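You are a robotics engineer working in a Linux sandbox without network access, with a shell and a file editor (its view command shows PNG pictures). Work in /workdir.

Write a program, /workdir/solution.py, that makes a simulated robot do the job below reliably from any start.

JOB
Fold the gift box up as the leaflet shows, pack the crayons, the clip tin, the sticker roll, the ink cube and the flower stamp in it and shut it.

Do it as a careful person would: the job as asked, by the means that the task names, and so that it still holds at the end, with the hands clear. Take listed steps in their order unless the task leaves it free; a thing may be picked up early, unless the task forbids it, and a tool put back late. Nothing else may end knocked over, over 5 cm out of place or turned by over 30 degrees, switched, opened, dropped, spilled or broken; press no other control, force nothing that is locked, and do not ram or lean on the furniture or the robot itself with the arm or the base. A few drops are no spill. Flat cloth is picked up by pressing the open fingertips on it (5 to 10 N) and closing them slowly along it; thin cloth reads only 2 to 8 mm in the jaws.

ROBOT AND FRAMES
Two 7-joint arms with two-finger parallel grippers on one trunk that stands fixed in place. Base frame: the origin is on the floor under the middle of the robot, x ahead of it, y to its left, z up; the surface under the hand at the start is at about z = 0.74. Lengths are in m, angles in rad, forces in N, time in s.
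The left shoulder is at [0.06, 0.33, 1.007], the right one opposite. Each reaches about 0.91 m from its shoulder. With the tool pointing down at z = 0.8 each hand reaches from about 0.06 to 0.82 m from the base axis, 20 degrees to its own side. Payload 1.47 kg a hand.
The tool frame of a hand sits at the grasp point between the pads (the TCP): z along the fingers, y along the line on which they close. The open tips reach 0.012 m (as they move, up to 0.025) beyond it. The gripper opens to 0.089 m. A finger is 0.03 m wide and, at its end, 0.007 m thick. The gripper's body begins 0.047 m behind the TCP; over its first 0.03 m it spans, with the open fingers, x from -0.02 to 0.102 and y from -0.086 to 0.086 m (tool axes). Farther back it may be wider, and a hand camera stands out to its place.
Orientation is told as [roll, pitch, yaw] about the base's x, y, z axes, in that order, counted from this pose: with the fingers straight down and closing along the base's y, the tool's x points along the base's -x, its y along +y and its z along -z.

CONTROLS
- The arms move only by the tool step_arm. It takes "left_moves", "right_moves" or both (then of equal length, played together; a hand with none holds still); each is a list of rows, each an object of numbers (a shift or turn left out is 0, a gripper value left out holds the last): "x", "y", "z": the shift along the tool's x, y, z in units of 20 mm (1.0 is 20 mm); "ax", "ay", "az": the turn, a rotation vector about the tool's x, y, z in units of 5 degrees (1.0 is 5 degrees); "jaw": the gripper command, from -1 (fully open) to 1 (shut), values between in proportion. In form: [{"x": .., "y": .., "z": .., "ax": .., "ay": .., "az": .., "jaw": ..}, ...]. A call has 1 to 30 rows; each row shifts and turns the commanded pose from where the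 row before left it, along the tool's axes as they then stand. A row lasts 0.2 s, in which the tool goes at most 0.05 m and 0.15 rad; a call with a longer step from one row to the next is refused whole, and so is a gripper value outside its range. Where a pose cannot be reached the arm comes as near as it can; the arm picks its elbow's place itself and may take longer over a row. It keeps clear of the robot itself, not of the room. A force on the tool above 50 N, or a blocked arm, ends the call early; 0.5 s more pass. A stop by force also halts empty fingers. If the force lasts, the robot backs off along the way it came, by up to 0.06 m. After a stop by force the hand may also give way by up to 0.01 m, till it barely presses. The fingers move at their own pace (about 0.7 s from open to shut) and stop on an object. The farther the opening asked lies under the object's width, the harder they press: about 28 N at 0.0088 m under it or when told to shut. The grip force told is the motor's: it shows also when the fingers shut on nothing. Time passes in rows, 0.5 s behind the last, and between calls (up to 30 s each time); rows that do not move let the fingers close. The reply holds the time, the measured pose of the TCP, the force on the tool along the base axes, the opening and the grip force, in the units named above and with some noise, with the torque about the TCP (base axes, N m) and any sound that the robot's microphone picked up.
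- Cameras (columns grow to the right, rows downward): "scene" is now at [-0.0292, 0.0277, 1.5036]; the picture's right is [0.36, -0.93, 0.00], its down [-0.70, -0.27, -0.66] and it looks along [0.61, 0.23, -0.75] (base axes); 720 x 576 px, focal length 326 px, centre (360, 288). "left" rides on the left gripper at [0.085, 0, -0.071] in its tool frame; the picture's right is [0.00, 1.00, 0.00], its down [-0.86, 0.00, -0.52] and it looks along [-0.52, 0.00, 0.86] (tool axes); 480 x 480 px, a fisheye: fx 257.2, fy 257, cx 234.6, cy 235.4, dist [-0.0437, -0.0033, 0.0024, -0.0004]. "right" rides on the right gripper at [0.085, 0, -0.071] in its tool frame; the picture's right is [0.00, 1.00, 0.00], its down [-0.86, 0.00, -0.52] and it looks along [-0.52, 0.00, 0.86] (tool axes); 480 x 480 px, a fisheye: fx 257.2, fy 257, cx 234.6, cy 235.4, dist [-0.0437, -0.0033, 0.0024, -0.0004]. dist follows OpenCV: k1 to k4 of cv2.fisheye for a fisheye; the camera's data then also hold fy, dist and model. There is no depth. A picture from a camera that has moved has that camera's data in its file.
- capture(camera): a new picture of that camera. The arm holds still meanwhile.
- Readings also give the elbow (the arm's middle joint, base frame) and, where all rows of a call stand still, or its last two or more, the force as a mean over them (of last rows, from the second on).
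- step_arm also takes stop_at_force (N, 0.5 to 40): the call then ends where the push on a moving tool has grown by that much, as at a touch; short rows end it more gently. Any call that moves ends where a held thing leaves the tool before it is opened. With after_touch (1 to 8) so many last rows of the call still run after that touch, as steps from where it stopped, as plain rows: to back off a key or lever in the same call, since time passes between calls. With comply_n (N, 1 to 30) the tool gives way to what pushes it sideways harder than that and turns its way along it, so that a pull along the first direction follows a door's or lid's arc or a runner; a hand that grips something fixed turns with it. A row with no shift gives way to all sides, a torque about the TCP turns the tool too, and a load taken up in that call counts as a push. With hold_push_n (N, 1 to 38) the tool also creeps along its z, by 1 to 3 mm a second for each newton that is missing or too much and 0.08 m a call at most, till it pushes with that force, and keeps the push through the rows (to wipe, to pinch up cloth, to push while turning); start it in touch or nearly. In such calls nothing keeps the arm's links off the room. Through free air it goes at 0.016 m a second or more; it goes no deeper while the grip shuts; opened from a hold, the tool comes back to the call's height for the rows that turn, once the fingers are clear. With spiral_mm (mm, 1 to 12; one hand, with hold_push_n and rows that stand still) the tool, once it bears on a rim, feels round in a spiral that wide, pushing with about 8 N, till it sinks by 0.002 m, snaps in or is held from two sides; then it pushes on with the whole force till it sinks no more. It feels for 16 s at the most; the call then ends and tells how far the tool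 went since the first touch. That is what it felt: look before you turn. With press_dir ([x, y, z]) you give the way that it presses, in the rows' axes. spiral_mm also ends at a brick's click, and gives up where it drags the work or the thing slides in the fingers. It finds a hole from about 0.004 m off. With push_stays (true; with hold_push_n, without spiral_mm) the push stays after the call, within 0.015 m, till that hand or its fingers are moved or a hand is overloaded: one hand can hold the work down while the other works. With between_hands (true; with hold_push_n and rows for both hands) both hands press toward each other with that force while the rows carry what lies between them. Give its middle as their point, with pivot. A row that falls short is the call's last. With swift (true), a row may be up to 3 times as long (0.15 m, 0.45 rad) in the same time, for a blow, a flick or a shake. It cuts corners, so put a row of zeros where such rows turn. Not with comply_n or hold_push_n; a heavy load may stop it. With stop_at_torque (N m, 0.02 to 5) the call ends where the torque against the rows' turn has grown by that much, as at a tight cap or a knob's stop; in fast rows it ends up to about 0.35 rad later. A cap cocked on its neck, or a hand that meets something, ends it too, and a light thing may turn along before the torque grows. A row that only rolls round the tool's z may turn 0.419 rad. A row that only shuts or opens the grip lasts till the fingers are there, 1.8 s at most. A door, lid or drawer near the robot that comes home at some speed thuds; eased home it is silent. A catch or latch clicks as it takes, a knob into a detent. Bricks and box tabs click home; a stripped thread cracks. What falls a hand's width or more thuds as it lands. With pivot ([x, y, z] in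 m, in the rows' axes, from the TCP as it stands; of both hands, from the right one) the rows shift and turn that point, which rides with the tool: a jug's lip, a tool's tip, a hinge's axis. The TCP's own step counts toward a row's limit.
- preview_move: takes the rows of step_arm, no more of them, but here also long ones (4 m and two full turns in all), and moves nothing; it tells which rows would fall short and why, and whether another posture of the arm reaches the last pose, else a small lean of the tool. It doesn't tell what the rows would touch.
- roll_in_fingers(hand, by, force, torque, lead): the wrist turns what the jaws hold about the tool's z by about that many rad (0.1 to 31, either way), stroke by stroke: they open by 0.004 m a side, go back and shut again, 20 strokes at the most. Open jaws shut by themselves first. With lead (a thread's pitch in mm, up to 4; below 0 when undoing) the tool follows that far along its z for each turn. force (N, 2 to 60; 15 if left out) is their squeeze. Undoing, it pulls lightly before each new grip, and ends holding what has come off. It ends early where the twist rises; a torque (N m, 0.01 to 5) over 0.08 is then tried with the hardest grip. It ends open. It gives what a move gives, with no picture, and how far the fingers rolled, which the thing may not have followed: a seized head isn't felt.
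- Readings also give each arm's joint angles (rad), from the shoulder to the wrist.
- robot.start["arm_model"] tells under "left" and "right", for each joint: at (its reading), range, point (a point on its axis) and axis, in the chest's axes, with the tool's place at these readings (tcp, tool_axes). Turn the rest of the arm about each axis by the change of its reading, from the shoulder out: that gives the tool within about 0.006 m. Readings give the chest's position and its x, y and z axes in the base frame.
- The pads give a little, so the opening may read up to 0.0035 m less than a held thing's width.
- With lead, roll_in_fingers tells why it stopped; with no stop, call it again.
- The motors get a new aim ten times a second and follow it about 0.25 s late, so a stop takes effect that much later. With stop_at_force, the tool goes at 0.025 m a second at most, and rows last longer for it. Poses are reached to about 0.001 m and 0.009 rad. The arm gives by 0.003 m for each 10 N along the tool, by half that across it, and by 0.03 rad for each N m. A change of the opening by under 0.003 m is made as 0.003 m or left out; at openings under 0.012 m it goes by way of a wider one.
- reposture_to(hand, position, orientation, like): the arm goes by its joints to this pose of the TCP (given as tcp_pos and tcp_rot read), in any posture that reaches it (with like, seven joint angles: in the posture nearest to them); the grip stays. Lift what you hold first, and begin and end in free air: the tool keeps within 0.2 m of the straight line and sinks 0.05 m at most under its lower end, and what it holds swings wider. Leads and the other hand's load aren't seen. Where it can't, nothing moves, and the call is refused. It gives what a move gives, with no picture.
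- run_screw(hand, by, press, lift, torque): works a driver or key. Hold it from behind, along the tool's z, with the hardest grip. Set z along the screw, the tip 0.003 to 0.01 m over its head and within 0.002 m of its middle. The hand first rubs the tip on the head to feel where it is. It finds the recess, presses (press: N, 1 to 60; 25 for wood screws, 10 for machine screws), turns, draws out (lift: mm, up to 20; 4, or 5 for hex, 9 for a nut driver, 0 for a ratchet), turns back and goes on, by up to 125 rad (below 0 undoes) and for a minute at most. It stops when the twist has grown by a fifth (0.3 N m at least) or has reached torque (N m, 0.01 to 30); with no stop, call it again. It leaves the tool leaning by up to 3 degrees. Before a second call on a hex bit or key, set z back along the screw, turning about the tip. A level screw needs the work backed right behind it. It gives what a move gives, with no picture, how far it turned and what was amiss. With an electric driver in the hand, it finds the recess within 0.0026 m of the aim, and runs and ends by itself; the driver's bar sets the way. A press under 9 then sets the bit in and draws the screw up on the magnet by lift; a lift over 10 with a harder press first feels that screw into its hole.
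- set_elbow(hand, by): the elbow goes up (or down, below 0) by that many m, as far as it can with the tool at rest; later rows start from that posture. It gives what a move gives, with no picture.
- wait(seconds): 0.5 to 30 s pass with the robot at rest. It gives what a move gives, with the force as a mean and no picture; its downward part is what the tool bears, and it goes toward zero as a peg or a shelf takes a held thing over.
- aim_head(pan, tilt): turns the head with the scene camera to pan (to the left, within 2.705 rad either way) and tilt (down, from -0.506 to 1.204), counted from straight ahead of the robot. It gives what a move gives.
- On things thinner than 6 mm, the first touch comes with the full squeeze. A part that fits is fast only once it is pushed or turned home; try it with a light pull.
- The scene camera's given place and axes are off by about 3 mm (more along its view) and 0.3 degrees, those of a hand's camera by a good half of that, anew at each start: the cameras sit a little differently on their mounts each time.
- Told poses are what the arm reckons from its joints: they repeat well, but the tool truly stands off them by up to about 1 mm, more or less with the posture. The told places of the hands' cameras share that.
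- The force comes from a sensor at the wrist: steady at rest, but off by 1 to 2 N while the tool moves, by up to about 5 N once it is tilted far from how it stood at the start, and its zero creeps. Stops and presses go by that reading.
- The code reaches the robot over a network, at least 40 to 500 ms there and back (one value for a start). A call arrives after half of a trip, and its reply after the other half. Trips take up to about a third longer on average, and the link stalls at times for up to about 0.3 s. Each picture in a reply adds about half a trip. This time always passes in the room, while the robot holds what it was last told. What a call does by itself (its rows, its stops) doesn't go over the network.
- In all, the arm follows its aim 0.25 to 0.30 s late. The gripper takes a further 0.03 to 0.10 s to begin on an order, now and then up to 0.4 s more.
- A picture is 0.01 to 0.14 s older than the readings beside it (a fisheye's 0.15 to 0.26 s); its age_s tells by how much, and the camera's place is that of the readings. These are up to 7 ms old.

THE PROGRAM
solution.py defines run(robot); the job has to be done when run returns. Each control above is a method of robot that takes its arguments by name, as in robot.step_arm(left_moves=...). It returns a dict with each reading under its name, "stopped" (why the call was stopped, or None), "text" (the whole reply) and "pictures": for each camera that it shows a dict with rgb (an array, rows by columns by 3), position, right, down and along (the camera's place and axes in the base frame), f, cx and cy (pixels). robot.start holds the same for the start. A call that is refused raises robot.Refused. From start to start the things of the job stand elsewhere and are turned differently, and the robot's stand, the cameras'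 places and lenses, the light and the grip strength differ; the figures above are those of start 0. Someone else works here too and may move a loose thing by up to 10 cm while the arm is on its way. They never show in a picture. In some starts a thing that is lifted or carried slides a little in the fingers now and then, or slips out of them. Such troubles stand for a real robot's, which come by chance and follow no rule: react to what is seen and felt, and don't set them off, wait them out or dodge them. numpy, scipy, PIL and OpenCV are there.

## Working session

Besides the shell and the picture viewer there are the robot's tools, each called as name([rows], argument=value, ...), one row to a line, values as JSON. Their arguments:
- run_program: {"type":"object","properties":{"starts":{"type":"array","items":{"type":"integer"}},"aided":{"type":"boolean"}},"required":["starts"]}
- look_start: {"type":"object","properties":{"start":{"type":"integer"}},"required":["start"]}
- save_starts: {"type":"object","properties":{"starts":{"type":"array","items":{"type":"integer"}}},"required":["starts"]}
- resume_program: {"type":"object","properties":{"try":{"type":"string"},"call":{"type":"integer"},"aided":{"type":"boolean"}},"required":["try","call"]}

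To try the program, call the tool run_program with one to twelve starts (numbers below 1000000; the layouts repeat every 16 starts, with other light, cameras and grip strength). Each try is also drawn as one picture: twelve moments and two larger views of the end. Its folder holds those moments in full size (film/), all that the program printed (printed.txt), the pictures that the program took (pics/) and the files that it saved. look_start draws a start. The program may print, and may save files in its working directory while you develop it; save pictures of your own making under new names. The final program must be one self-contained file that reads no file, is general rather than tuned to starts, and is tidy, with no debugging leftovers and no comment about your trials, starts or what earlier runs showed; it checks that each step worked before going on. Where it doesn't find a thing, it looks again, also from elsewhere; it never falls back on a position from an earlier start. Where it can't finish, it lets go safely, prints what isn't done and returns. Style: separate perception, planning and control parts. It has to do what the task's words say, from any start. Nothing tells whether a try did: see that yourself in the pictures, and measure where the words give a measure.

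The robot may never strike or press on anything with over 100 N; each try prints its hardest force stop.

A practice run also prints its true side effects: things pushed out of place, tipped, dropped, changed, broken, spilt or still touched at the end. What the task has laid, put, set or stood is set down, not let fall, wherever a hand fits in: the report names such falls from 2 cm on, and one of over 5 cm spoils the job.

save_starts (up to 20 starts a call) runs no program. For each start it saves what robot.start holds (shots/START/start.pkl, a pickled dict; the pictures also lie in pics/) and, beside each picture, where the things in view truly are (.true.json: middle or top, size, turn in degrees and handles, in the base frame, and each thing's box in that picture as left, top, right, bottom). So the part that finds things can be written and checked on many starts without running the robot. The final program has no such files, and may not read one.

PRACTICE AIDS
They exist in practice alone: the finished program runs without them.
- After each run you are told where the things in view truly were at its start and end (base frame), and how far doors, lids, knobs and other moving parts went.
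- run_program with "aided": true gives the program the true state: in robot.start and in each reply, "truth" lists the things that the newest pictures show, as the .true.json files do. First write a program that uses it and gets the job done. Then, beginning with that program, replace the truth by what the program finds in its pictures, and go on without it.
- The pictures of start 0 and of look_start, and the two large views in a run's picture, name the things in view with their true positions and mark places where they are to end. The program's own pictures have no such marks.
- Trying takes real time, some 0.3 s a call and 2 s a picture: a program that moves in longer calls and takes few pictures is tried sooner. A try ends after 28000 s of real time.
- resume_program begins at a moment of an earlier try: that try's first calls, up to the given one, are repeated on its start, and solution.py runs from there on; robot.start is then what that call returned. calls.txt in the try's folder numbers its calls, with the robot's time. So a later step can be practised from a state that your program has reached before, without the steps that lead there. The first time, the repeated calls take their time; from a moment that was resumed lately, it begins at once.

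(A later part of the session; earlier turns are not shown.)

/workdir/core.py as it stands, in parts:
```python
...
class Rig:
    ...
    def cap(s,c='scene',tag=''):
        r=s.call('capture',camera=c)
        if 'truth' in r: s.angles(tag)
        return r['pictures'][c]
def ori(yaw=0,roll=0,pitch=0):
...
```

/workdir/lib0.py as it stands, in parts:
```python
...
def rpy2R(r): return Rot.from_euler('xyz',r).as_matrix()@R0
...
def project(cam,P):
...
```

```bash
cd /workdir; ls runs; for f in e1.py e2.py e3.py e4.py; do echo "=== $f"; cat $f; done; ls shots/0 shots/0/pics
```

```text
002_start13
003_start13
004_start13
005_start13
006_start13
007_start13
008_start13
009_start13
010_start13
011_start13
012_start3
=== e1.py
def run(robot):
    g=Rig(robot); g.frame()
    print(type(robot.start['truth']), len(robot.start['truth']))
    g.go(left=((0,190,100),ori(0,0),0),right=((0,-20,100),ori(0,25),0)); g.show('above')
    g.go(left=((0,190,10),)); 
    g.go(left=((0,190,-10),),step=1,stop_at_force=3); g.show('table'); print(g.r['text'])
    p=g.tip('left'); g.go(left=(p+[0,0,-3],),still=2); g.show('3 deeper')
    g.go(left=(g.tip('left',True),),still=2); g.show('zero rows')
    g.go(left=(g.tip('left',True),),still=2); g.show('zero rows')
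    g.go(left=(g.tip('left',True)+[0,0,1],),still=2); g.show('up 1')
    g.go(left=(g.tip('left',True)+[0,0,1],),still=2); g.show('up 1')
    g.go(left=(g.tip('left',True)+[0,0,1],),still=2); g.show('up 1')
    g.go(left=(g.tip('left',True)+[0,0,1],),still=2); g.show('up 1')
    g.go(left=((0,190,20),)); 
    g.go(left=((0,110,20),)); 
    g.go(left=((0,110,-10),),step=1,stop_at_force=3); g.show('card')
    p=g.tip('left'); g.go(left=(p+[0,0,-2],),still=2); g.show('2 deeper')
    g.go(left=((0,110,20),)); 
    g.go(left=((0,190,20),ori(),89)); 
    g.go(left=((0,190,-10),),step=1,stop_at_force=3); g.show('table open')
    p=g.tip('left'); g.go(left=(p+[0,0,-2],),still=2); g.show('2 deeper')
    g.go(left=((0,190,20),ori(),0)); 
    g.go(right=((0,-20,12),));
    g.go(right=((0,-20,-10),),step=1,stop_at_force=3); g.show('card')
    g.go(right=(g.tip('right'),),still=4,hold_push_n=10,push_stays=True); g.show('hold'); print(g.r['text']); print(g.r.keys())
    g.cap('scene'); g.cap('right'); g.cap('left')
=== e2.py
def run(robot):
    g=Rig(robot); g.frame()
    for sg,h,o,press,name in ((1,'left','right',7,'left side'),(-1,'right','left',7,'right side')):
        out=np.array([0,sg,0.]); H=out*91.6; R=ori(0,-3.5*sg); W=60
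        g.go(**{h:padpose(out*142+Z*70,R,W,-out),o:((0,-25*sg,70),ori(0,22*sg),0)})
        hold(g,o,(0,-25*sg),ori(0,22*sg),25)
        g.go(**{h:padpose(out*138-Z*0.3,R,W,-out)},ease=True)
        g.go(**{h:lift_path(H,out,43,R,W,press,[0])},step=3); g.show('pushed')
        g.go(**{h:lift_path(H,out,43,R,W,press,np.arange(5,56,5))},step=10); g.show('lifted'); print(ang(g,name))
        g.go(**{h:[padpose(out*135+Z*35,R,W,-out),padpose(out*150+Z*50,R,W,-out)]}); print('rest',ang(g,name)); g.show()
        if ang(g,name)<10: continue
        R=ori(0,-30*sg)
        def at(th,r=33):
            t=np.radians(th); return (H+out*(r*np.cos(t)+4*np.sin(t)+2)+Z*max(3.5,1.4+r*np.sin(t)-4*np.cos(t)),R,0)
        g.go(**{h:[(out*160+Z*40,R,0),(out*150+Z*4,R,0)]},ease=True)
        for top,wt in (((90,0),(90,0),(90,30),(135,0),(150,0),(165,0),(178,0)) if sg>0 else ((170,0),)):
            g.go(**{h:[at(th) for th in np.arange(10,top+1,5)]},still=2); a=ang(g,name); F=g.F(h)
            if wt: g.call('wait',seconds=wt); print('after wait',ang(g,name),g.F(h))
            g.go(**{h:[at(th) for th in np.arange(top-10,9,-10)]}); print(top,'angle',a,'F',F,'rest',ang(g,name), 'law',0.6*(a-15))
        g.call('wait',seconds=20); g.cap(o)
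        g.go(**{h:(out*170+Z*70,),o:((0,-20*sg,70),)}); g.angles()
    g.go(left=((0,200,200),ori(0,0)),right=((0,-200,200),ori(0,0))); g.cap('scene')
=== e3.py
def run(robot):
    g=Rig(robot); g.frame()
    P=np.array([-80,230,0.])
    g.go(left=(P+[0,0,60],ori(0,0),0))
    for ro,pi in ((0,0),(-10,0),(-20,0),(-30,0),(-40,0),(-50,0),(0,10),(0,20),(0,35),(0,-15)):
        h=7*abs(np.sin(np.radians(ro)))+15*abs(np.sin(np.radians(pi)))
        g.go(left=[(P+[0,0,20],),(P+[0,0,20],ori(0,ro,pi)),(P+[0,0,h+3],)])
        g.go(left=(P+[0,0,-10],),step=0.7,stop_at_force=2)
        g.go(left=(g.tip('left')+[0,0,-1],),still=2); g.show((ro,pi,round(h,1)),['left']); print(np.degrees(R2rpy(g.B.T@rpy2R(g.r['left_tcp_rot']))))
    g.go(left=[(P+[0,0,60],),((0,60,100),ori(0,-30))],right=[((0,-100,200),),((0,-30,100),ori(0,30),89)])
    g.cap('right')
    g.go(left=((-10,30,75),ori(0,-45)),right=((20,-30,100),ori(-45,30)))
    g.cap('right'); g.cap('left')
    g.go(left=((-10,50,55),ori(0,-45),40))
    g.cap('right'); g.cap('left')
=== e4.py
def run(robot):
    g=Rig(robot); g.frame((0,0),0); D=[]
    def rec(h): D.append((h,g.cmd[h],{k:v for k,v in g.r.items() if k.startswith(h)}))
    for h,P,R in (('left',(330,450),ori(0,0)),('left',(420,520),ori(40,-15)),('left',(760,100),ori(0,0,-20)),('right',(330,-20),ori(0,0)),('right',(420,30),ori(-60,15)),('right',(750,-100),ori(0,0,-20))):
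        P=np.array([*P,0.]); low=abs((R@[15.6,0,0])[2])+abs((R@[0,4.6,0])[2])
        g.go(**{h:[(g.tip(h)*[1,1,0]+Z*150,),(P+Z*150,R,0),(P+Z*(low+1),R,0)]},ease=True)
        for d in ((0,0,-3),(0,0,-8),(3,0,-8),(-3,0,-8),(0,3,-8),(0,-3,-8),(0,0,-4)):
            g.go(**{h:(P+Z*low+d,)},step=3,still=2); rec(h)
        g.go(**{h:(P+Z*150,)})
        if P[0]>700 and h=='left': g.go(left=((400,400,200),ori()))
    pickle.dump(D,open('comp.pkl','wb'))
shots/0:
pics
start.pkl

shots/0/pics:
000_left.json
000_left.png
000_left.true.json
000_right.json
000_right.png
000_right.true.json
000_scene.json
000_scene.png
000_scene.true.json
```

View /workdir/start0/pics/000_scene.png

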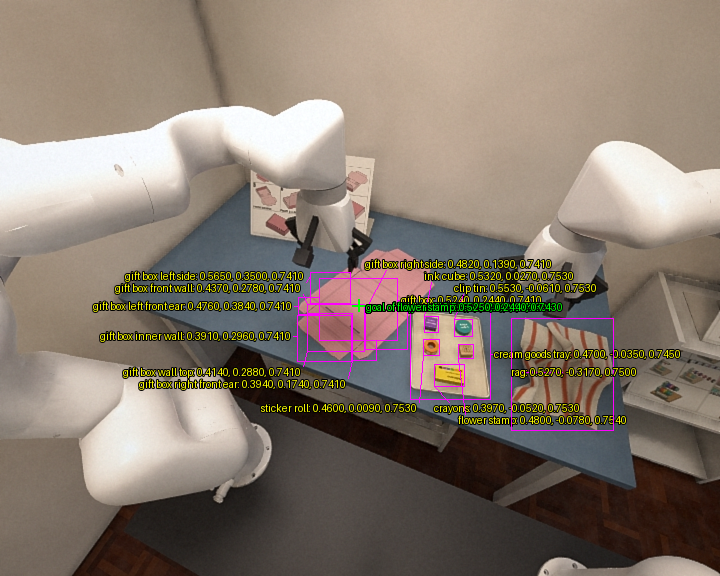

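```bash
cd /workdir; cat shots/0/pics/000_scene.true.json | head -c 7000; ls tmp pics; cat runs/010_start13/printed.txt | head -80
```

```text
{"time_s": 0.0, "things": [{"name": "gift box", "centre": [0.524, 0.244, 0.741], "size": [0.183, 0.143, 0.003], "yaw": -111.0, "tilt": 0, "foot_top_z": [0.74, 0.743], "box": [319, 278, 397, 340]}, {"name": "crayons", "centre": [0.397, -0.052, 0.753], "size": [0.07, 0.038, 0.018], "yaw": 99.0, "tilt": 0, "foot_top_z": [0.744, 0.762], "box": [434, 364, 464, 386]}, {"name": "gift box inside", "top": [0.525, 0.244, 0.743], "size": [0.156, 0.106], "yaw": -111.0}, {"name": "clip tin", "centre": [0.553, -0.061, 0.753], "size": [0.046, 0.046, 0.018], "yaw": 113.0, "tilt": 0, "foot_top_z": [0.744, 0.762], "box": [454, 319, 472, 336]}, {"name": "sticker roll", "centre": [0.46, 0.009, 0.753], "size": [0.04, 0.038, 0.019], "yaw": 103.0, "tilt": 0, "foot_top_z": [0.744, 0.763], "box": [423, 339, 439, 355]}, {"name": "ink cube", "centre": [0.532, 0.027, 0.753], "size": [0.034, 0.034, 0.019], "yaw": 97.0, "tilt": 0, "foot_top_z": [0.744, 0.763], "box": [424, 316, 438, 332]}, {"name": "flower stamp", "centre": [0.48, -0.078, 0.754], "size": [0.032, 0.032, 0.02], "yaw": 111.0, "tilt": 0, "foot_top_z": [0.744, 0.764], "box": [458, 344, 473, 358]}, {"name": "gift box wall top", "centre": [0.414, 0.288, 0.741], "moves": "turns", "axis": [0.36, 0.93, 0.0], "pivot": [0.417, 0.286, 0.741], "now": -0.0, "shut_open": [90.0, 0.0], "box": [307, 313, 352, 351]}, {"name": "gift box inner wall", "centre": [0.391, 0.296, 0.741], "handles": [[0.379, 0.301, 0.741]], "moves": "turns", "axis": [0.36, 0.93, 0.0], "pivot": [0.411, 0.289, 0.741], "now": 0.0, "shut_open": [90.0, 0.0], "box": [297, 315, 351, 361]}, {"name": "cream goods tray", "centre": [0.47, -0.035,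 0.745], "size": [0.19, 0.24, 0.011], "yaw": 103.0, "tilt": 0, "foot_top_z": [0.74, 0.751], "box": [410, 311, 490, 399]}, {"name": "gift box front wall", "centre": [0.437, 0.278, 0.741], "moves": "turns", "axis": [0.36, 0.93, 0.0], "pivot": [0.457, 0.271, 0.741], "now": -0.0, "shut_open": [90.0, 0.0], "box": [307, 304, 364, 351]}, {"name": "gift box right front ear", "centre": [0.394, 0.174, 0.741], "handles": [[0.376, 0.186, 0.741]], "moves": "turns", "axis": [0.36, 0.93, 0.0], "pivot": [0.419, 0.163, 0.741], "now": -0.0, "shut_open": [90.0, 0.0], "box": [352, 340, 376, 360]}, {"name": "gift box right side", "centre": [0.482, 0.139, 0.741], "moves": "turns", "axis": [-0.93, 0.36, 0.0], "pivot": [0.49, 0.159, 0.741], "now": 0.0, "shut_open": [90.0, 0.0], "box": [365, 310, 407, 349]}, {"name": "rag", "centre": [0.527, -0.317, 0.75], "corners": [[0.388, -0.39, 0.744], [0.673, -0.439, 0.741], [0.662, -0.225, 0.741], [0.391, -0.203, 0.742]], "top_z": 0.784, "own_corners": [[0.386, -0.217, 0.741], [0.388, -0.39, 0.744], [0.673, -0.439, 0.741], [0.662, -0.225, 0.741]], "lies_open": 0.58, "box": [511, 318, 613, 430]}, {"name": "gift box left front ear", "centre": [0.476, 0.384, 0.741], "handles": [[0.453, 0.384, 0.741]], "moves": "turns", "axis": [0.36, 0.93, 0.0], "pivot": [0.502, 0.375, 0.741], "now": -0.0, "shut_open": [90.0, 0.0], "box": [298, 297, 319, 314]}, {"name": "gift box left side", "centre": [0.565, 0.35, 0.741], "moves": "turns", "axis": [0.93, -0.36, 0.0], "pivot": [0.557, 0.33, 0.741], "now": 0.0, "shut_open": [90.0, 0.0], "box": [310, 272, 350, 303]}]}pics:

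tmp:
a.png
s.png
#5 pushed | l tip [  0.9 104.3   1.9] cmd [ 0.  97.7  1.3] F [-0.2 10.2  2.5] o 61.9 | r tip [  0.5 -18.    3.1] cmd [  0.  -18.9   3. ] F [-2.4 -6.9 22.8] o 0.0
#6 lifted | l tip [ 0.9 93.5 29.7] cmd [-0.  88.1 28.9] F [-0.5  9.2  1.5] o 61.6 | r tip [  0.5 -18.    3.1] cmd [  0.  -18.9   3. ] F [-2.5 -6.9 22.9] o 0.0
40.5
rest 15.6
#7  | l tip [  0.2 119.8  52.1] cmd [ -0.  120.1  51.8] F [ 0.3  0.1 -0.1] o 60.0 | r tip [  0.5 -18.    3.1] cmd [  0.  -18.9   3. ] F [-2.4 -6.7 22.8] o 0.0
60 angle 59.1 F [-3.   8.3  4.9] rest 20.6
90 angle 89.1 F [ 1.2  3.2 -1.9] rest 50.1
105 angle 102.5 F [ 0.8  3.6 -1.3] rest 62.8
120 angle 116.7 F [-0.5  3.1 -0.3] rest 75.4
#18    ANG {'left side': 76.3, 'right side': 0.1, 'front wall': 0.0, 'back wall': 0.1, 'left front ear': 0.0, 'left back ear': 0.1, 'wall top': -0.0, 'right back ear': 0.1, 'right front ear': 0.0} box [1.2 0.3 1. ] -97.0 0
   stopped 23 stopped in row 3 (right hand): the force on the tool passed its limit at 50 N (the readings are from after the stop); the commanded pose is now the measured one
#24 pushed | l tip [ 2.  21.3  4.3] cmd [ 1.3 20.5  3.2] F [0.4 1.2 3. ] o 0.0 | r tip [  0.8 -97.3   1.8] cmd [ -0.  -94.7   1.3] F [-1.5 -6.   6.2] o 61.6
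#25 lifted | l tip [ 1.8 21.1  4.2] cmd [ 1.3 20.5  3.2] F [0.1 1.  3.2] o 0.0 | r tip [ -0.3 -85.3  26.6] cmd [ -0.  -86.   26.8] F [-0.   0.1 -0.1] o 60.0
0.2
rest 0.2
#26  | l tip [ 1.8 21.   4.2] cmd [ 1.3 20.5  3.2] F [0.1 1.2 3.2] o 0.0 | r tip [  -0.6 -119.4   51.3] cmd [   0.  -120.1   51.8] F [-0.   0.2 -0.1] o 60.0
#28    ANG {'left side': 61.0, 'right side': 0.2, 'left back ear': 0.1, 'left front ear': 0.0, 'right back ear': 0.1, 'right front ear': 0.0, 'left lid wing': 0.0} box [1.3 7.4 1. ] -97.0 0
```

```bash
cd /workdir; cat > tmp/lay.py <<'E'
import sys; sys.path.insert(0,'/workdir')
from lib0 import *
import glob
# top-down rectified scene pictures of all layouts
tiles=[]
for s in range(16):
    st=pickle.load(open(f'shots/{s}/start.pkl','rb')); cam=st['pictures']['scene']
    xs=np.linspace(1.0,0.1,360); ys=np.linspace(0.75,-0.45,480)
    P=np.stack([xs[:,None]+0*ys[None],ys[None]+0*xs[:,None],np.full((360,480),0.743)],-1)
    uv=project(cam,P).astype(np.float32)
    im=cv2.remap(np.ascontiguousarray(cam['rgb'][...,::-1]),uv[...,0],uv[...,1],cv2.INTER_LINEAR)
    px=lambda x,y:(int((0.75-y)*400),int((1.0-x)*400))
    cv2.circle(im,px(0.06,-0.33),int(0.725*400),(0,0,255),1); cv2.circle(im,px(0.06,0.33),int(0.725*400),(0,255,0),1)
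    for y in (0,0.2,0.4): cv2.line(im,px(0.1,y),px(0.13,y),(255,255,255),1)
    for x in (0.2,0.4,0.6,0.8): cv2.line(im,px(x,0.75),px(x,0.72),(255,255,255),1)
    cv2.putText(im,str(s),(20,25),0,0.8,(0,255,255),2); tiles.append(im)
    T={t['name']:t for t in json.load(open(f'shots/{s}/pics/000_scene.true.json'))['things']}
    print(s,[ (n,T[n]['centre'][:2],T[n]['yaw']) for n in T if n in('gift box','cream goods tray')])
cv2.imwrite('tmp/a.png',np.vstack([np.hstack(tiles[i:i+4]) for i in range(0,16,4)]))
E
python3 tmp/lay.py
```

```text
0 [('gift box', [0.524, 0.244], -111.0), ('cream goods tray', [0.47, -0.035], 103.0)]
1 [('gift box', [0.454, 0.232], -113.0), ('cream goods tray', [0.501, -0.042], -108.0)]
2 [('gift box', [0.474, 0.124], -68.0), ('cream goods tray', [0.447, -0.131], 98.0)]
3 [('gift box', [0.494, 0.227], -86.0)]
4 [('gift box', [0.542, 0.17], -86.0), ('cream goods tray', [0.582, -0.168], -69.0)]
5 [('gift box', [0.398, 0.176], -95.0), ('cream goods tray', [0.385, -0.082], -93.0)]
6 [('gift box', [0.5, 0.193], -74.0), ('cream goods tray', [0.554, -0.078], -81.0)]
7 [('gift box', [0.525, 0.02], -102.0)]
8 [('gift box', [0.564, 0.188], -112.0)]
9 [('gift box', [0.616, 0.32], -86.0), ('cream goods tray', [0.522, -0.001], 114.0)]
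10 [('gift box', [0.533, 0.209], -107.0)]
11 [('gift box', [0.408, 0.306], -57.0)]
12 [('gift box', [0.497, 0.25], -95.0)]
13 [('gift box', [0.464, 0.218], -97.0)]
14 [('gift box', [0.588, 0.259], -89.0), ('cream goods tray', [0.543, -0.07], -94.0)]
15 [('gift box', [0.594, 0.256], -118.0), ('cream goods tray', [0.461, -0.071], 1.0)]
```

View /workdir/tmp/a.png

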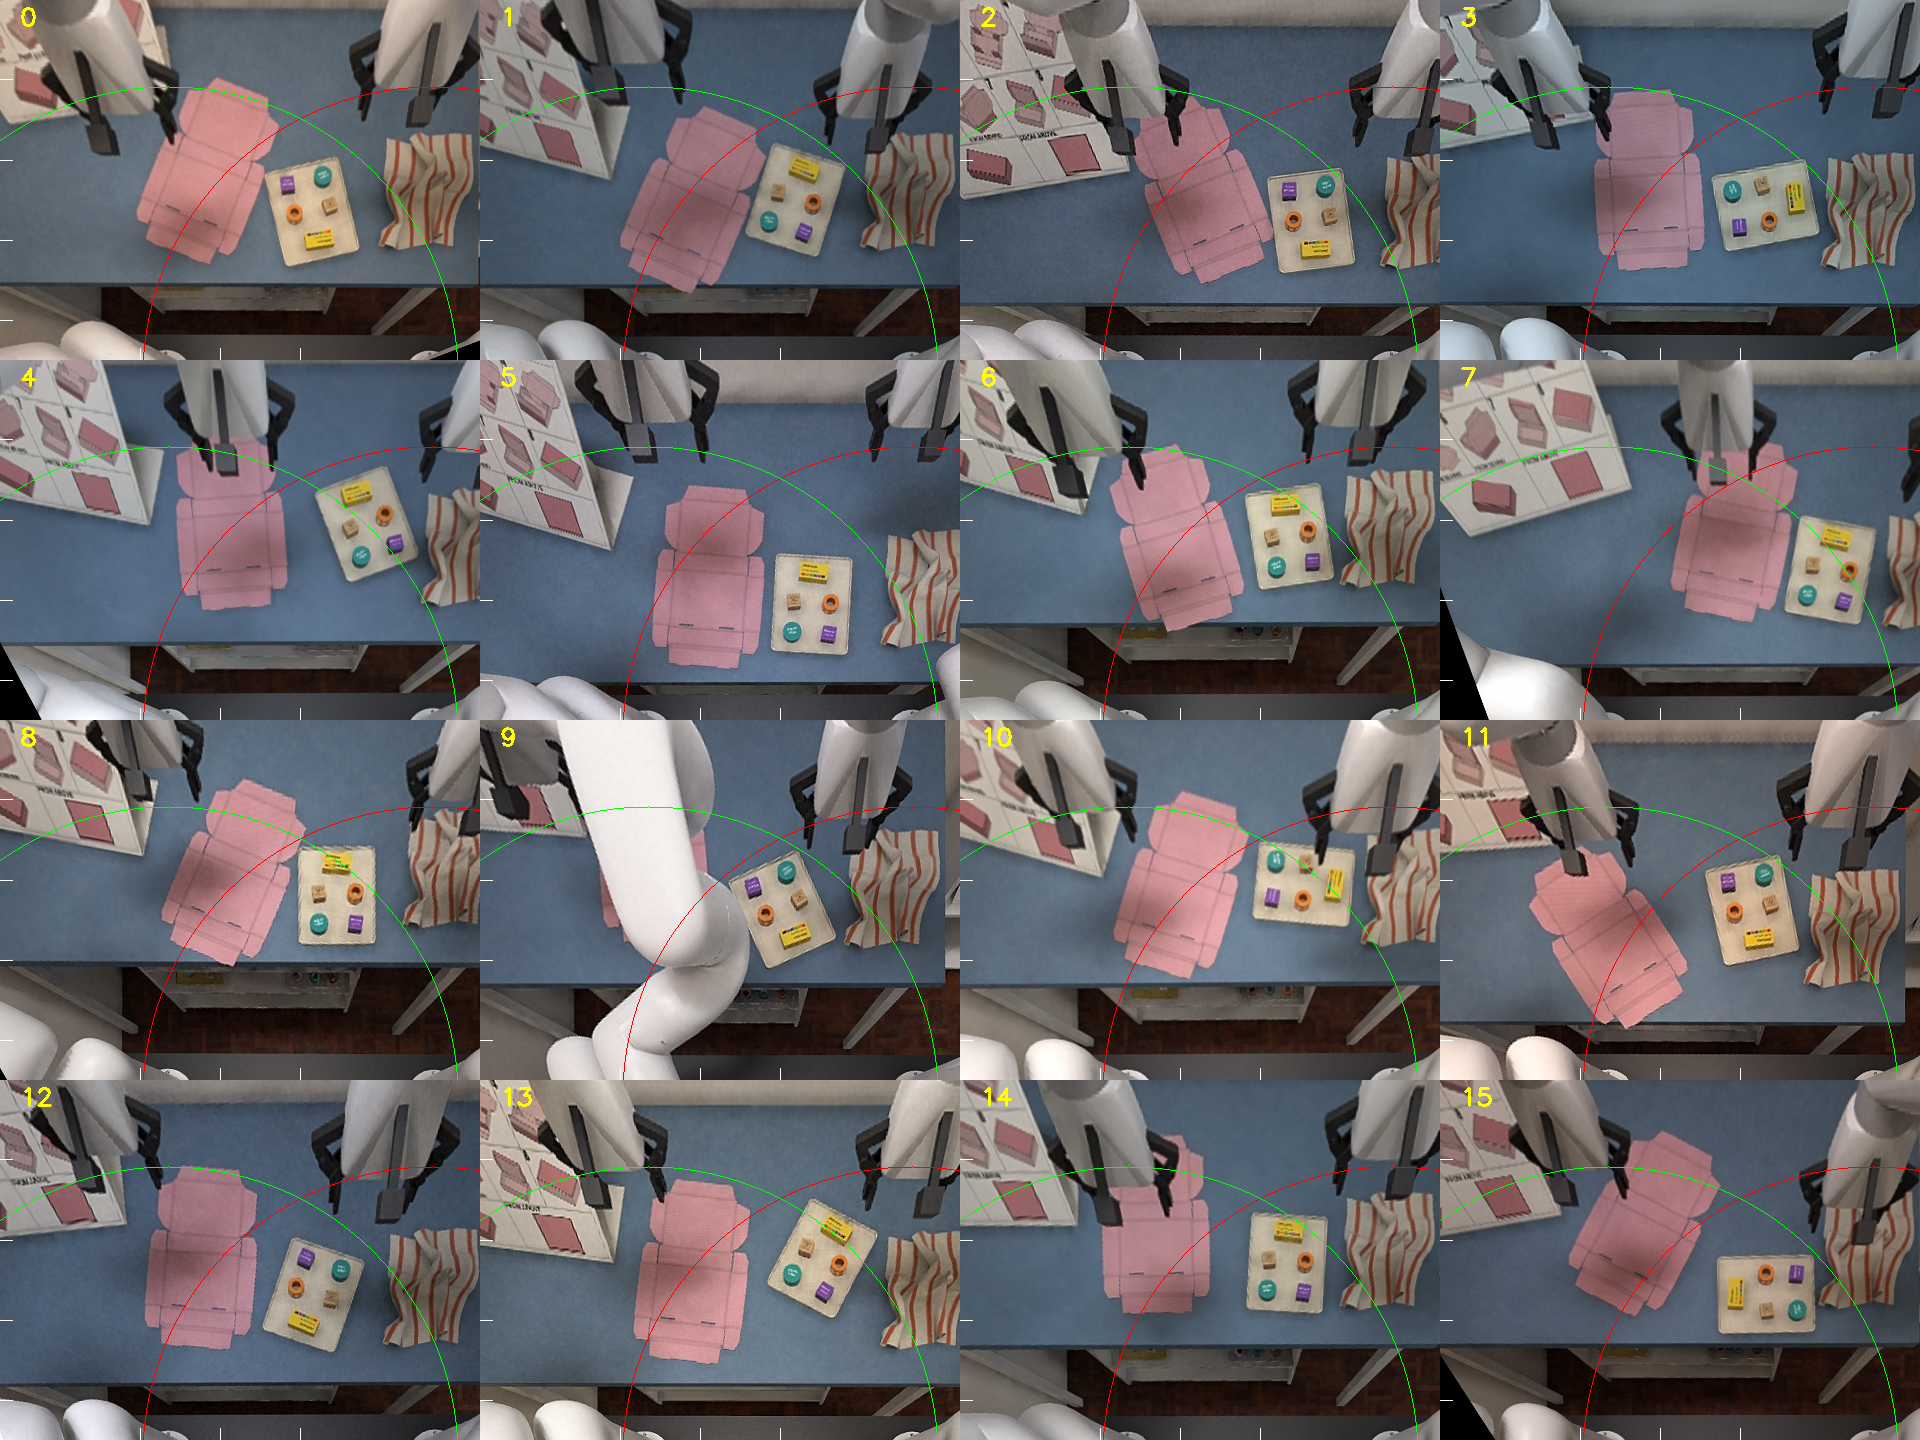

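```bash
cd /workdir; cat > tmp/fit.py <<'E'
import sys; sys.path.insert(0,'/workdir')
from lib0 import *; from kin import *
from scipy.optimize import nnls, least_squares
np.set_printoptions(precision=2,suppress=True,linewidth=200)
D=pickle.load(open('runs/012_start3/comp.pkl','rb')); st=pickle.load(open('shots/3/start.pkl','rb'))
print([k for k in st])
arms={h:Arm(st['arm_model'][h],np.array(st['chest position'])) for h in ('left','right')}
rows=[]
for i,(h,(p,R),r) in enumerate(D):
    pm=np.array(r[h+'_tcp_pos']); Rm=rpy2R(r[h+'_tcp_rot']); F=np.array(r[h+'_ft_force']); M=np.array(r[h+'_moment']); q=np.array(r[h+'_joint angles'])
    dx=(pm-p)*1000; dr=Rot.from_matrix(Rm@R.T).as_rotvec()*1000
    J=arms[h].jac(q); tau=J.T@np.r_[F,M]
    print(i//7,h,'dx',dx,'dr',dr,'F',F,'M',M,'tau',tau)
    rows.append((i//7,J,np.r_[F,M],np.r_[dx,dr]))
pickle.dump(rows,open('tmp/rows.pkl','wb'))
E
python3 tmp/fit.py
```

```text
['stopped', 'text', 'time_s', 'left_tcp_pos', 'left_tcp_rot', 'left_ft_force', 'left_moment', 'left_opening', 'left_gripper_force', 'left_joint angles', 'left_elbow', 'right_tcp_pos', 'right_tcp_rot', 'right_ft_force', 'right_moment', 'right_opening', 'right_gripper_force', 'right_joint angles', 'right_elbow', 'chest position', 'chest axes', 'head pan, tilt', 'pictures', 'arm_model']
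0 left dx [-0.1  -0.2   2.85] dr [ 0. -1.  0.] F [-2.8 -0.4  9.6] M [0.02 0.13 0.01] tau [-0.24 -0.21  1.36 -0.47  0.25 -0.02  0.01]
0 left dx [ 0.   -0.2   7.85] dr [2. 0. 0.] F [-8.4 -0.4 25.4] M [-0.03  0.23  0.03] tau [-0.93 -0.38  3.34 -1.27  0.67  0.11  0.03]
0 left dx [-3.   -0.3   7.85] dr [ 2.  2. -0.] F [-16.   -0.4  28.6] M [0.01 0.15 0.03] tau [-1.84  0.51  2.36  0.49  1.08  1.54  0.03]
0 left dx [ 2.9  -0.2   7.85] dr [ 0. -3.  0.] F [ 0.  -2.3 22. ] M [-0.11  0.3   0.08] tau [ 0.54 -1.8   4.53 -2.41  0.52 -1.69  0.08]
0 left dx [ 0.   -3.1   7.85] dr [-5.  0.  0.] F [-9.4 -5.6 26.1] M [-0.15  0.22  0.09] tau [ 0.3  -1.42  3.59  1.21  1.54 -0.32  0.09]
0 left dx [0.1  2.6  7.85] dr [9.   1.01 2.  ] F [-10.3   4.5  25.6] M [ 0.1   0.14 -0.04] tau [-2.41  0.9   2.68 -2.93 -0.03  1.03 -0.04]
0 left dx [ 0.1  -0.3   3.85] dr [1. 0. 0.] F [-4.  -0.4 13.1] M [-0.01  0.11  0.04] tau [-0.41 -0.28  1.8  -0.71  0.36 -0.04  0.04]
1 left dx [ 0.8  -0.6   2.87] dr [-1.1  -1.07 -3.86] F [-2.6 -0.4  5.3] M [0.02 0.   0.04] tau [-0.4   0.57  0.87 -0.13  0.26  0.27  0.04]
1 left dx [ 0.7  -0.7   7.57] dr [ 2.04 -4.96 -3.86] F [-5.4 -1.6 17.1] M [ 0.06 -0.03  0.06] tau [-0.54  1.55  3.86 -0.98  0.83  0.09  0.05]
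1 left dx [-1.7  -0.6   7.57] dr [ 1.48  3.58 -2.69] F [-12.1  -2.2  20. ] M [0.08 0.13 0.07] tau [-1.65  2.23  2.69  0.51  1.02  1.75  0.1 ]
1 left dx [ 3.8  -0.6   7.57] dr [  2.44 -14.91  -4.91] F [ 1.9 -1.7 14. ] M [ 0.03 -0.13  0.02] tau [ 0.97  0.65  5.25 -2.16  0.74 -1.59 -0.01]
1 left dx [ 1.1  -3.4   7.57] dr [-3.55 -4.32 -8.2 ] F [-6.9 -5.7 18.5] M [-0.07  0.02  0.03] tau [0.68 0.73 4.57 1.18 1.57 0.55 0.03]
1 left dx [1.1  2.2  7.57] dr [ 7.77 -4.18 -0.68] F [-5.6  2.3 17. ] M [ 0.14 -0.01  0.04] tau [-1.97  2.53  3.06 -2.76  0.19  0.06  0.04]
1 left dx [ 1.1  -0.6   3.77] dr [ 0.78 -3.41 -3.86] F [-1.5 -0.5  7.4] M [ 0.01 -0.06  0.04] tau [-0.15  0.63  1.92 -0.74  0.35 -0.22  0.02]
2 left dx [ 0.23 -1.3   2.78] dr [ 0.   -1.93  2.  ] F [-0.2  0.4  2.4] M [0.04 0.15 0.02] tau [-0.25  1.37  0.51 -0.7  -0.03 -0.06  0.  ]
2 left dx [ 0.53 -1.5   7.78] dr [ 0.   -1.93  2.  ] F [-3.6  2.3  9. ] M [0.06 0.3  0.01] tau [-0.77  4.74  1.83 -1.85 -0.01 -0.01 -0.01]
2 left dx [-0.67 -2.1   7.68] dr [-1.88  0.06  3.32] F [-4.4  1.4  9. ] M [0.08 0.26 0.03] tau [ 0.02  4.58  2.29 -1.38  0.12 -0.1   0.  ]
2 left dx [ 4.13 -2.    8.08] dr [ -4.64 -13.95   5.26] F [ 4.8 -0.6  7.1] M [ 0.04 -0.03  0.03] tau [-0.73  5.69  2.27 -4.17 -0.75 -1.5   0.01]
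2 left dx [ 1.23 -4.9   7.98] dr [-8.43 -8.95 -0.12] F [ 0.8 -2.9  7.7] M [-0.04  0.06  0.05] tau [ 1.77  4.92  3.89 -2.21 -0.05 -1.6   0.06]
2 left dx [1.33 0.9  7.98] dr [ 1.89 -4.93  4.69] F [-1.9  3.3  8.2] M [0.15 0.12 0.01] tau [-1.86  4.87  0.93 -2.59 -0.42  0.06 -0.04]
2 left dx [ 1.03 -1.9   3.98] dr [-2.81 -6.94  1.96] F [ 2.4 -1.   3.5] M [ 0.03 -0.01  0.03] tau [ 0.1   2.78  1.45 -1.9  -0.32 -0.87  0.02]
3 right dx [-0.1  -0.3   3.65] dr [0. 0. 2.] F [-3.1 -3.9 11.6] M [-0.07  0.06  0.01] tau [-0.09 -2.45 -0.78 -0.7  -0.11  0.37 -0.01]
3 right dx [-0.1  -0.3   8.65] dr [0. 0. 2.] F [-7.4 -8.5 26.3] M [-0.19  0.09  0.03] tau [ 0.02 -5.64 -1.54 -1.66 -0.25  0.85 -0.03]
3 right dx [-3.   -0.2   8.65] dr [-2.  1.  0.] F [-13.1  -9.6  29.2] M [-0.21  0.03 -0.07] tau [ 1.39 -6.29 -0.1  -0.46 -0.08  1.94  0.07]
3 right dx [ 2.9  -0.3   8.65] dr [ 3. -2.  0.] F [-1.6 -7.2 23.7] M [-0.2   0.16  0.08] tau [-1.37 -5.11 -3.03 -3.   -0.38 -0.29 -0.08]
3 right dx [ 0.   -3.    8.65] dr [-5.    0.01 -5.  ] F [ -7.3 -13.2  28.9] M [-0.3   0.05 -0.01] tau [-1.33 -5.18 -3.07 -0.29 -0.5   1.3   0.01]
3 right dx [0.   2.7  8.65] dr [ 7.   -0.01 -2.  ] F [-5.7 -3.  22.7] M [-0.08  0.14 -0.13] tau [ 0.82 -6.05 -0.56 -3.55  0.15 -0.    0.13]
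3 right dx [ 0.   -0.1   4.65] dr [ 0.  0. -2.] F [-4.1 -4.8 14.6] M [-0.1   0.07 -0.06] tau [-0.09 -3.15 -0.94 -0.87 -0.07  0.49  0.06]
4 right dx [ 2.1  -1.4   7.59] dr [11.07 -1.12 -3.5 ] F [-4.3 -5.6 17.7] M [0.11 0.21 0.08] tau [-0.44 -5.75 -2.44 -2.39 -0.02 -0.14 -0.02]
4 right dx [ 2.1  -1.4  12.49] dr [12.79 -0.1  -3.51] F [-8.4 -8.7 28.9] M [0.05 0.33 0.11] tau [-0.08 -9.34 -3.25 -3.62 -0.06  0.12 -0.02]
4 right dx [-0.7  -1.4  12.49] dr [10.02  8.45 -0.44] F [-13.3 -10.4  31.7] M [-0.01  0.45  0.12] tau [ 1.04 -9.85 -2.11 -2.4  -0.17  1.28  0.  ]
4 right dx [ 5.   -1.5  12.49] dr [14.43 -4.78 -3.65] F [-3.4 -7.1 26.2] M [0.12 0.22 0.13] tau [-1.24 -8.89 -4.42 -4.84  0.02 -1.   -0.06]
4 right dx [ 2.2  -4.3  12.49] dr [ 9.94  2.74 -1.59] F [ -9.1 -13.2  30.5] M [0.03 0.36 0.22] tau [-1.36 -8.93 -4.6  -2.12 -0.45  0.11 -0.12]
4 right dx [ 2.1   1.5  12.49] dr [15.01  0.1  -2.74] F [-7.9 -4.  27.2] M [ 0.1   0.3  -0.02] tau [ 1.31 -9.86 -1.71 -5.14  0.36  0.2   0.1 ]
4 right dx [ 2.2  -1.4   8.59] dr [11.93 -0.61 -2.5 ] F [-5.2 -6.  20. ] M [0.1  0.24 0.12] tau [-0.22 -6.57 -2.41 -2.72 -0.04 -0.04 -0.05]
5 right dx [ 0.33 -0.4   3.98] dr [ 0.   -1.93  0.  ] F [-2.8 -1.1  5.6] M [-0.01  0.12  0.03] tau [-0.08 -3.12 -0.6  -1.25 -0.05 -0.11 -0.03]
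5 right dx [ 0.33 -0.4   8.98] dr [ 1.88 -4.93  0.69] F [-5.3 -2.1 11.3] M [-0.06  0.22  0.03] tau [-0.19 -6.38 -1.28 -2.65 -0.12 -0.31 -0.05]
5 right dx [-0.17  0.5   9.08] dr [ 1.88 -3.93  0.69] F [-6.3 -1.3 11.2] M [-0.02  0.25  0.04] tau [ 0.6  -6.24 -0.51 -2.49 -0.04 -0.14 -0.04]
5 right dx [4.83 0.4  8.98] dr [  2.79 -16.94  -0.95] F [4.2 0.1 7.6] M [ 0.   -0.05  0.02] tau [-0.88 -6.26 -1.89 -4.83 -0.12 -2.04 -0.02]
5 right dx [ 2.13 -2.5   8.98] dr [-1.89 -8.93 -2.69] F [-2.7 -3.1 10.3] M [-0.09  0.14  0.04] tau [-1.46 -6.15 -2.4  -2.88 -0.25 -0.65 -0.07]
5 right dx [2.03 3.3  8.98] dr [  8.44 -11.93   3.13] F [-0.3  2.9  8.6] M [0.07 0.04 0.  ] tau [ 2.05 -6.36  0.79 -4.41  0.16 -1.47  0.03]
5 right dx [1.73 0.3  4.98] dr [ 3.75 -9.93  1.39] F [2.2 0.9 4.2] M [ 0.02 -0.03  0.01] tau [ 0.12 -3.56 -0.5  -2.83 -0.01 -1.18 -0.  ]
```

```bash
cd /workdir; cat > tmp/fit2.py <<'E'
import sys; sys.path.insert(0,'/workdir')
from lib0 import *
from scipy.optimize import nnls, least_squares
np.set_printoptions(precision=2,suppress=True,linewidth=200)
rows=pickle.load(open('tmp/rows.pkl','rb'))
W=np.array([1,1,1,.1,.1,.1])
def res(x,use,show=False):
    c=x[:7]; f=x[7:14]; out=[]
    for k,J,w,d in rows:
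        if k not in use: continue
        tau=J.T@w; dq=c*(tau-np.abs(f)*np.tanh(tau/0.3))
        e=J@dq-d; out.append(e*W)
        if show: print(k,d,J@dq)
    return np.ravel(out)
for use in ([0,3],[0,1,2,3,5]):
    s=least_squares(res,np.r_[np.ones(7)*2,np.ones(7)*.1],args=(use,)); print(s.x,np.sqrt(np.mean(s.fun**2)))
res(s.x,use,True)
E
python3 tmp/fit2.py
```

```text
[ 2.    3.41  3.76  1.04  2.56  2.9   2.01  0.9  -0.46  0.    1.36  0.    0.02  0.01] 2.0018419648132135
[ 1.42  1.78  3.11  0.71  6.45  2.65  2.07  0.87  0.    0.14  0.45 -0.09  0.93 -0.63] 1.6593389799295293
0 [-0.1  -0.2   2.85  0.   -1.    0.  ] [ 0.87 -0.62  0.82  0.56 -1.95 -2.26]
0 [ 0.   -0.2   7.85  2.    0.    0.  ] [ 2.41 -1.18  2.28  1.12 -5.88 -3.95]
0 [-3.   -0.3   7.85  2.    2.   -0.  ] [ 0.49 -0.69  1.27 -0.13  0.05  0.6 ]
0 [ 2.9  -0.2   7.85  0.   -3.    0.  ] [  4.18  -1.54   3.46   1.12 -11.6   -6.27]
0 [ 0.   -3.1   7.85 -5.    0.    0.  ] [ 1.75 -2.54  2.27 -3.72 -3.5  -1.49]
0 [0.1  2.6  7.85 9.   1.01 2.  ] [ 1.77  1.08  1.82  5.6  -4.44 -1.95]
0 [ 0.1  -0.3   3.85  1.    0.    0.  ] [ 1.19 -0.78  1.13  0.71 -2.64 -2.82]
1 [ 0.8  -0.6   2.87 -1.1  -1.07 -3.86] [ 0.98 -0.54  0.9   0.48 -2.22 -1.07]
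1 [ 0.7  -0.7   7.57  2.04 -4.96 -3.86] [ 3.63 -2.12  4.04  1.51 -7.7  -4.75]
1 [-1.7  -0.6   7.57  1.48  3.58 -2.69] [ 1.41 -1.1   2.84  0.61 -1.83 -1.25]
1 [  3.8   -0.6    7.57   2.44 -14.91  -4.91] [  5.5   -2.62   5.44   1.91 -12.99  -6.55]
1 [ 1.1  -3.4   7.57 -3.55 -4.32 -8.2 ] [ 4.17 -3.72  4.67 -3.62 -9.03 -3.15]
1 [ 1.1   2.2   7.57  7.77 -4.18 -0.68] [ 2.63  0.56  3.5   6.27 -6.41 -2.63]
1 [ 1.1  -0.6   3.77  0.78 -3.41 -3.86] [ 1.5  -1.07  1.83  0.88 -2.69 -3.  ]
2 [ 0.23 -1.3   2.78  0.   -1.93  2.  ] [ 0.45 -0.69  1.95 -0.31 -2.58 -0.81]
2 [ 0.53 -1.5   7.78  0.   -1.93  2.  ] [ 2.05 -2.1   7.4  -3.37 -9.82 -1.54]
2 [-0.67 -2.1   7.68 -1.88  0.06  3.32] [ 1.71 -2.72  7.52 -4.74 -8.88 -1.76]
2 [  4.13  -2.     8.08  -4.64 -13.95   5.26] [  3.63  -2.36   9.84  -3.01 -16.4   -3.47]
2 [ 1.23 -4.9   7.98 -8.43 -8.95 -0.12] [  1.86  -6.32  10.01 -10.29 -12.62  -5.82]
2 [ 1.33  0.9   7.98  1.89 -4.93  4.69] [  3.09   0.58   6.98   0.16 -11.51   0.5 ]
2 [ 1.03 -1.9   3.98 -2.81 -6.94  1.96] [ 1.56 -1.23  4.86 -1.84 -7.14 -1.37]
3 [-0.1  -0.3   3.65  0.    0.    2.  ] [ 0.9   0.81  1.59  4.9  -1.51 -1.22]
3 [-0.1  -0.3   8.65  0.    0.    2.  ] [ 1.81  1.65  3.59 10.35 -1.76 -3.05]
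3 [-3.   -0.2   8.65 -2.    1.    0.  ] [-0.83  2.51  3.14  9.61  2.63  1.06]
3 [ 2.9  -0.3   8.65  3.   -2.    0.  ] [ 3.72  0.3   3.86  9.25 -2.82 -7.42]
3 [ 0.   -3.    8.65 -5.    0.01 -5.  ] [ 3.3  -0.55  3.4   7.66 -2.03 -6.99]
3 [ 0.    2.7   8.65  7.   -0.01 -2.  ] [ 0.99  3.25  3.97 12.76 -1.13 -1.27]
3 [ 0.   -0.1   4.65  0.    0.   -2.  ] [ 1.08  1.03  2.03  6.25 -1.57 -1.68]
5 [ 0.33 -0.4   3.98  0.   -1.93  0.  ] [ 1.5   0.06  4.25  1.78 -5.35 -0.53]
5 [ 0.33 -0.4   8.98  1.88 -4.93  0.69] [  3.36  -0.11   8.95   3.33 -11.65  -1.26]
5 [-0.17  0.5   9.08  1.88 -3.93  0.69] [  2.95   0.71   8.52   5.1  -10.68  -0.81]
5 [  4.83   0.4    8.98   2.79 -16.94  -0.95] [  5.14  -0.86  10.36   3.7  -17.48  -2.06]
5 [ 2.13 -2.5   8.98 -1.89 -8.93 -2.69] [  4.54  -2.98   9.26   0.44 -13.4   -4.13]
5 [  2.03   3.3    8.98   8.44 -11.93   3.13] [  2.63   4.46   9.23   9.1  -12.76   3.17]
5 [ 1.73  0.3   4.98  3.75 -9.93  1.39] [ 2.3   0.34  5.46  3.25 -8.07 -0.56]
```

```bash
cd /workdir; cat > tmp/fit2.py <<'E'
import sys; sys.path.insert(0,'/workdir')
from lib0 import *
from scipy.optimize import nnls, least_squares
np.set_printoptions(precision=2,suppress=True,linewidth=200)
rows=pickle.load(open('tmp/rows.pkl','rb')); D=pickle.load(open('runs/012_start3/comp.pkl','rb'))
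W=np.array([1,1,1,.1,.1,.1])
def res(x,use,show=False):
    c=x[:7]; out=[]
    for (k,J,w,d),(h,(p,R),r) in zip(rows,D):
        if k not in use: continue
        tau=J.T@w; dq=c*tau
        m=J@dq+np.r_[R@np.diag([x[7],x[7],x[8]])@R.T@w[:3],x[9]*w[3:]]
        e=m-d; out.append(e*W)
        if show: print(k,d,m)
    return np.ravel(out)
for use in ([0,3],[0,1,2,3,4,5]):
    s=least_squares(res,np.r_[np.ones(7)*2,.15,.3,30],args=(use,)); print(s.x,np.sqrt(np.mean(s.fun**2)))
res(s.x,use,True)
E
python3 tmp/fit2.py
```

```text
[ 0.65  0.75  1.58  1.2   2.8   1.53  5.36  0.17  0.25 18.24] 0.1776581768262002
[ 0.2   0.95  2.04  0.89  1.89  1.39 -0.11  0.19  0.25 21.72] 0.36691280091169487
0 [-0.1  -0.2   2.85  0.   -1.    0.  ] [ 0.22 -0.2   3.1   1.31  0.97 -1.01]
0 [ 0.   -0.2   7.85  2.    0.    0.  ] [ 0.19 -0.29  8.06  1.65  0.71 -2.18]
0 [-3.   -0.3   7.85  2.    2.   -0.  ] [-2.82 -0.5   7.99  1.98  3.55 -1.3 ]
0 [ 2.9  -0.2   7.85  0.   -3.    0.  ] [ 3.45 -0.95  8.15 -0.54 -2.91 -2.49]
0 [ 0.   -3.1   7.85 -5.    0.    0.  ] [-0.35 -2.82  8.1  -3.81  0.79 -2.06]
0 [0.1  2.6  7.85 9.   1.01 2.  ] [-0.44  2.    7.89  6.9   0.18 -2.28]
0 [ 0.1  -0.3   3.85  1.    0.    0.  ] [ 0.25 -0.22  4.21  0.91 -0.1  -0.68]
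1 [ 0.8  -0.6   2.87 -1.1  -1.07 -3.86] [-0.07 -0.2   1.91  0.99 -0.79  0.06]
1 [ 0.7  -0.7   7.57  2.04 -4.96 -3.86] [ 1.42 -0.94  6.95  3.54 -6.09 -2.18]
1 [-1.7  -0.6   7.57  1.48  3.58 -2.69] [-1.55 -1.08  6.63  3.09  2.22 -1.52]
1 [  3.8   -0.6    7.57   2.44 -14.91  -4.91] [  4.61  -1.21   7.33   3.45 -13.37  -3.91]
1 [ 1.1  -3.4   7.57 -3.55 -4.32 -8.2 ] [ 1.06 -3.36  7.31 -1.75 -4.53 -4.69]
1 [ 1.1   2.2   7.57  7.77 -4.18 -0.68] [ 1.16  1.34  6.81  7.5  -5.23 -0.85]
1 [ 1.1  -0.6   3.77  0.78 -3.41 -3.86] [ 1.09 -0.33  3.24  1.4  -4.54 -0.68]
2 [ 0.23 -1.3   2.78  0.   -1.93  2.  ] [ 0.44 -0.22  1.98  0.02  1.29  0.44]
2 [ 0.53 -1.5   7.78  0.   -1.93  2.  ] [ 0.65 -0.75  6.91 -1.57  0.32 -0.02]
2 [-0.67 -2.1   7.68 -1.88  0.06  3.32] [ 0.19 -1.63  7.01 -2.22 -0.18 -0.3 ]
2 [  4.13  -2.     8.08  -4.64 -13.95   5.26] [  3.7   -1.57   8.14  -3.67 -11.42   0.21]
2 [ 1.23 -4.9   7.98 -8.43 -8.95 -0.12] [ 1.63 -4.51  8.36 -9.13 -7.36 -1.77]
2 [ 1.33  0.9   7.98  1.89 -4.93  4.69] [ 1.51  0.74  6.42  2.49 -4.29  1.09]
2 [ 1.03 -1.9   3.98 -2.81 -6.94  1.96] [ 1.73 -1.37  4.18 -2.38 -5.56  0.  ]
3 [-0.1  -0.3   3.65  0.    0.    2.  ] [ 0.03 -0.39  3.89  0.96  0.97 -1.02]
3 [-0.1  -0.3   8.65  0.    0.    2.  ] [-0.16 -0.65  8.84  1.6   1.31 -1.66]
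3 [-3.   -0.2   8.65 -2.    1.    0.  ] [-3.03 -0.54  9.1   0.23  2.87 -1.21]
3 [ 2.9  -0.3   8.65  3.   -2.    0.  ] [ 2.81 -0.65  8.74  2.58 -0.16 -3.35]
3 [ 0.   -3.    8.65 -5.    0.01 -5.  ] [ 0.65 -3.18  9.23 -2.67  0.64 -5.61]
3 [ 0.    2.7   8.65  7.   -0.01 -2.  ] [ 0.08  1.97  8.47  6.58  1.11 -3.41]
3 [ 0.   -0.1   4.65  0.    0.   -2.  ] [-0.04 -0.44  4.91  1.02  1.18 -2.89]
4 [ 2.1  -1.4   7.59 11.07 -1.12 -3.5 ] [ 2.09 -0.95  8.11  8.85 -0.15 -2.14]
4 [ 2.1  -1.4  12.49 12.79 -0.1  -3.51] [ 2.31 -1.01 12.9  11.51  0.75 -2.41]
4 [-0.7  -1.4  12.49 10.02  8.45 -0.44] [-0.34 -0.82 13.02 10.04  6.54  0.39]
4 [ 5.   -1.5  12.49 14.43 -4.78 -3.65] [ 5.01 -1.24 12.83 13.19 -4.83 -4.58]
4 [ 2.2  -4.3  12.49  9.94  2.74 -1.59] [ 3.07 -3.64 13.15  9.15  0.9  -2.52]
4 [ 2.1   1.5  12.49 15.01  0.1  -2.74] [ 1.36  1.81 12.62 14.63  0.75 -2.4 ]
4 [ 2.2  -1.4   8.59 11.93 -0.61 -2.5 ] [ 1.97 -0.72  9.08  9.58  0.31 -1.06]
5 [ 0.33 -0.4   3.98  0.   -1.93  0.  ] [ 0.62 -0.3   4.19  0.86 -1.6   0.2 ]
5 [ 0.33 -0.4   8.98  1.88 -4.93  0.69] [ 1.43 -0.63  8.58  0.86 -4.07 -0.31]
5 [-0.17  0.5   9.08  1.88 -3.93  0.69] [ 0.7   0.47  8.21  2.7  -2.3   0.87]
5 [  4.83   0.4    8.98   2.79 -16.94  -0.95] [  4.77  -0.41   8.8    2.7  -14.37  -0.78]
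5 [ 2.13 -2.5   8.98 -1.89 -8.93 -2.69] [ 2.68 -2.26  8.59 -1.43 -7.23 -1.45]
5 [  2.03   3.3    8.98   8.44 -11.93   3.13] [ 2.18  3.54  8.27  7.93 -9.15  2.17]
5 [ 1.73  0.3   4.98  3.75 -9.93  1.39] [ 2.4   0.7   4.87  2.86 -7.8   0.3 ]
```

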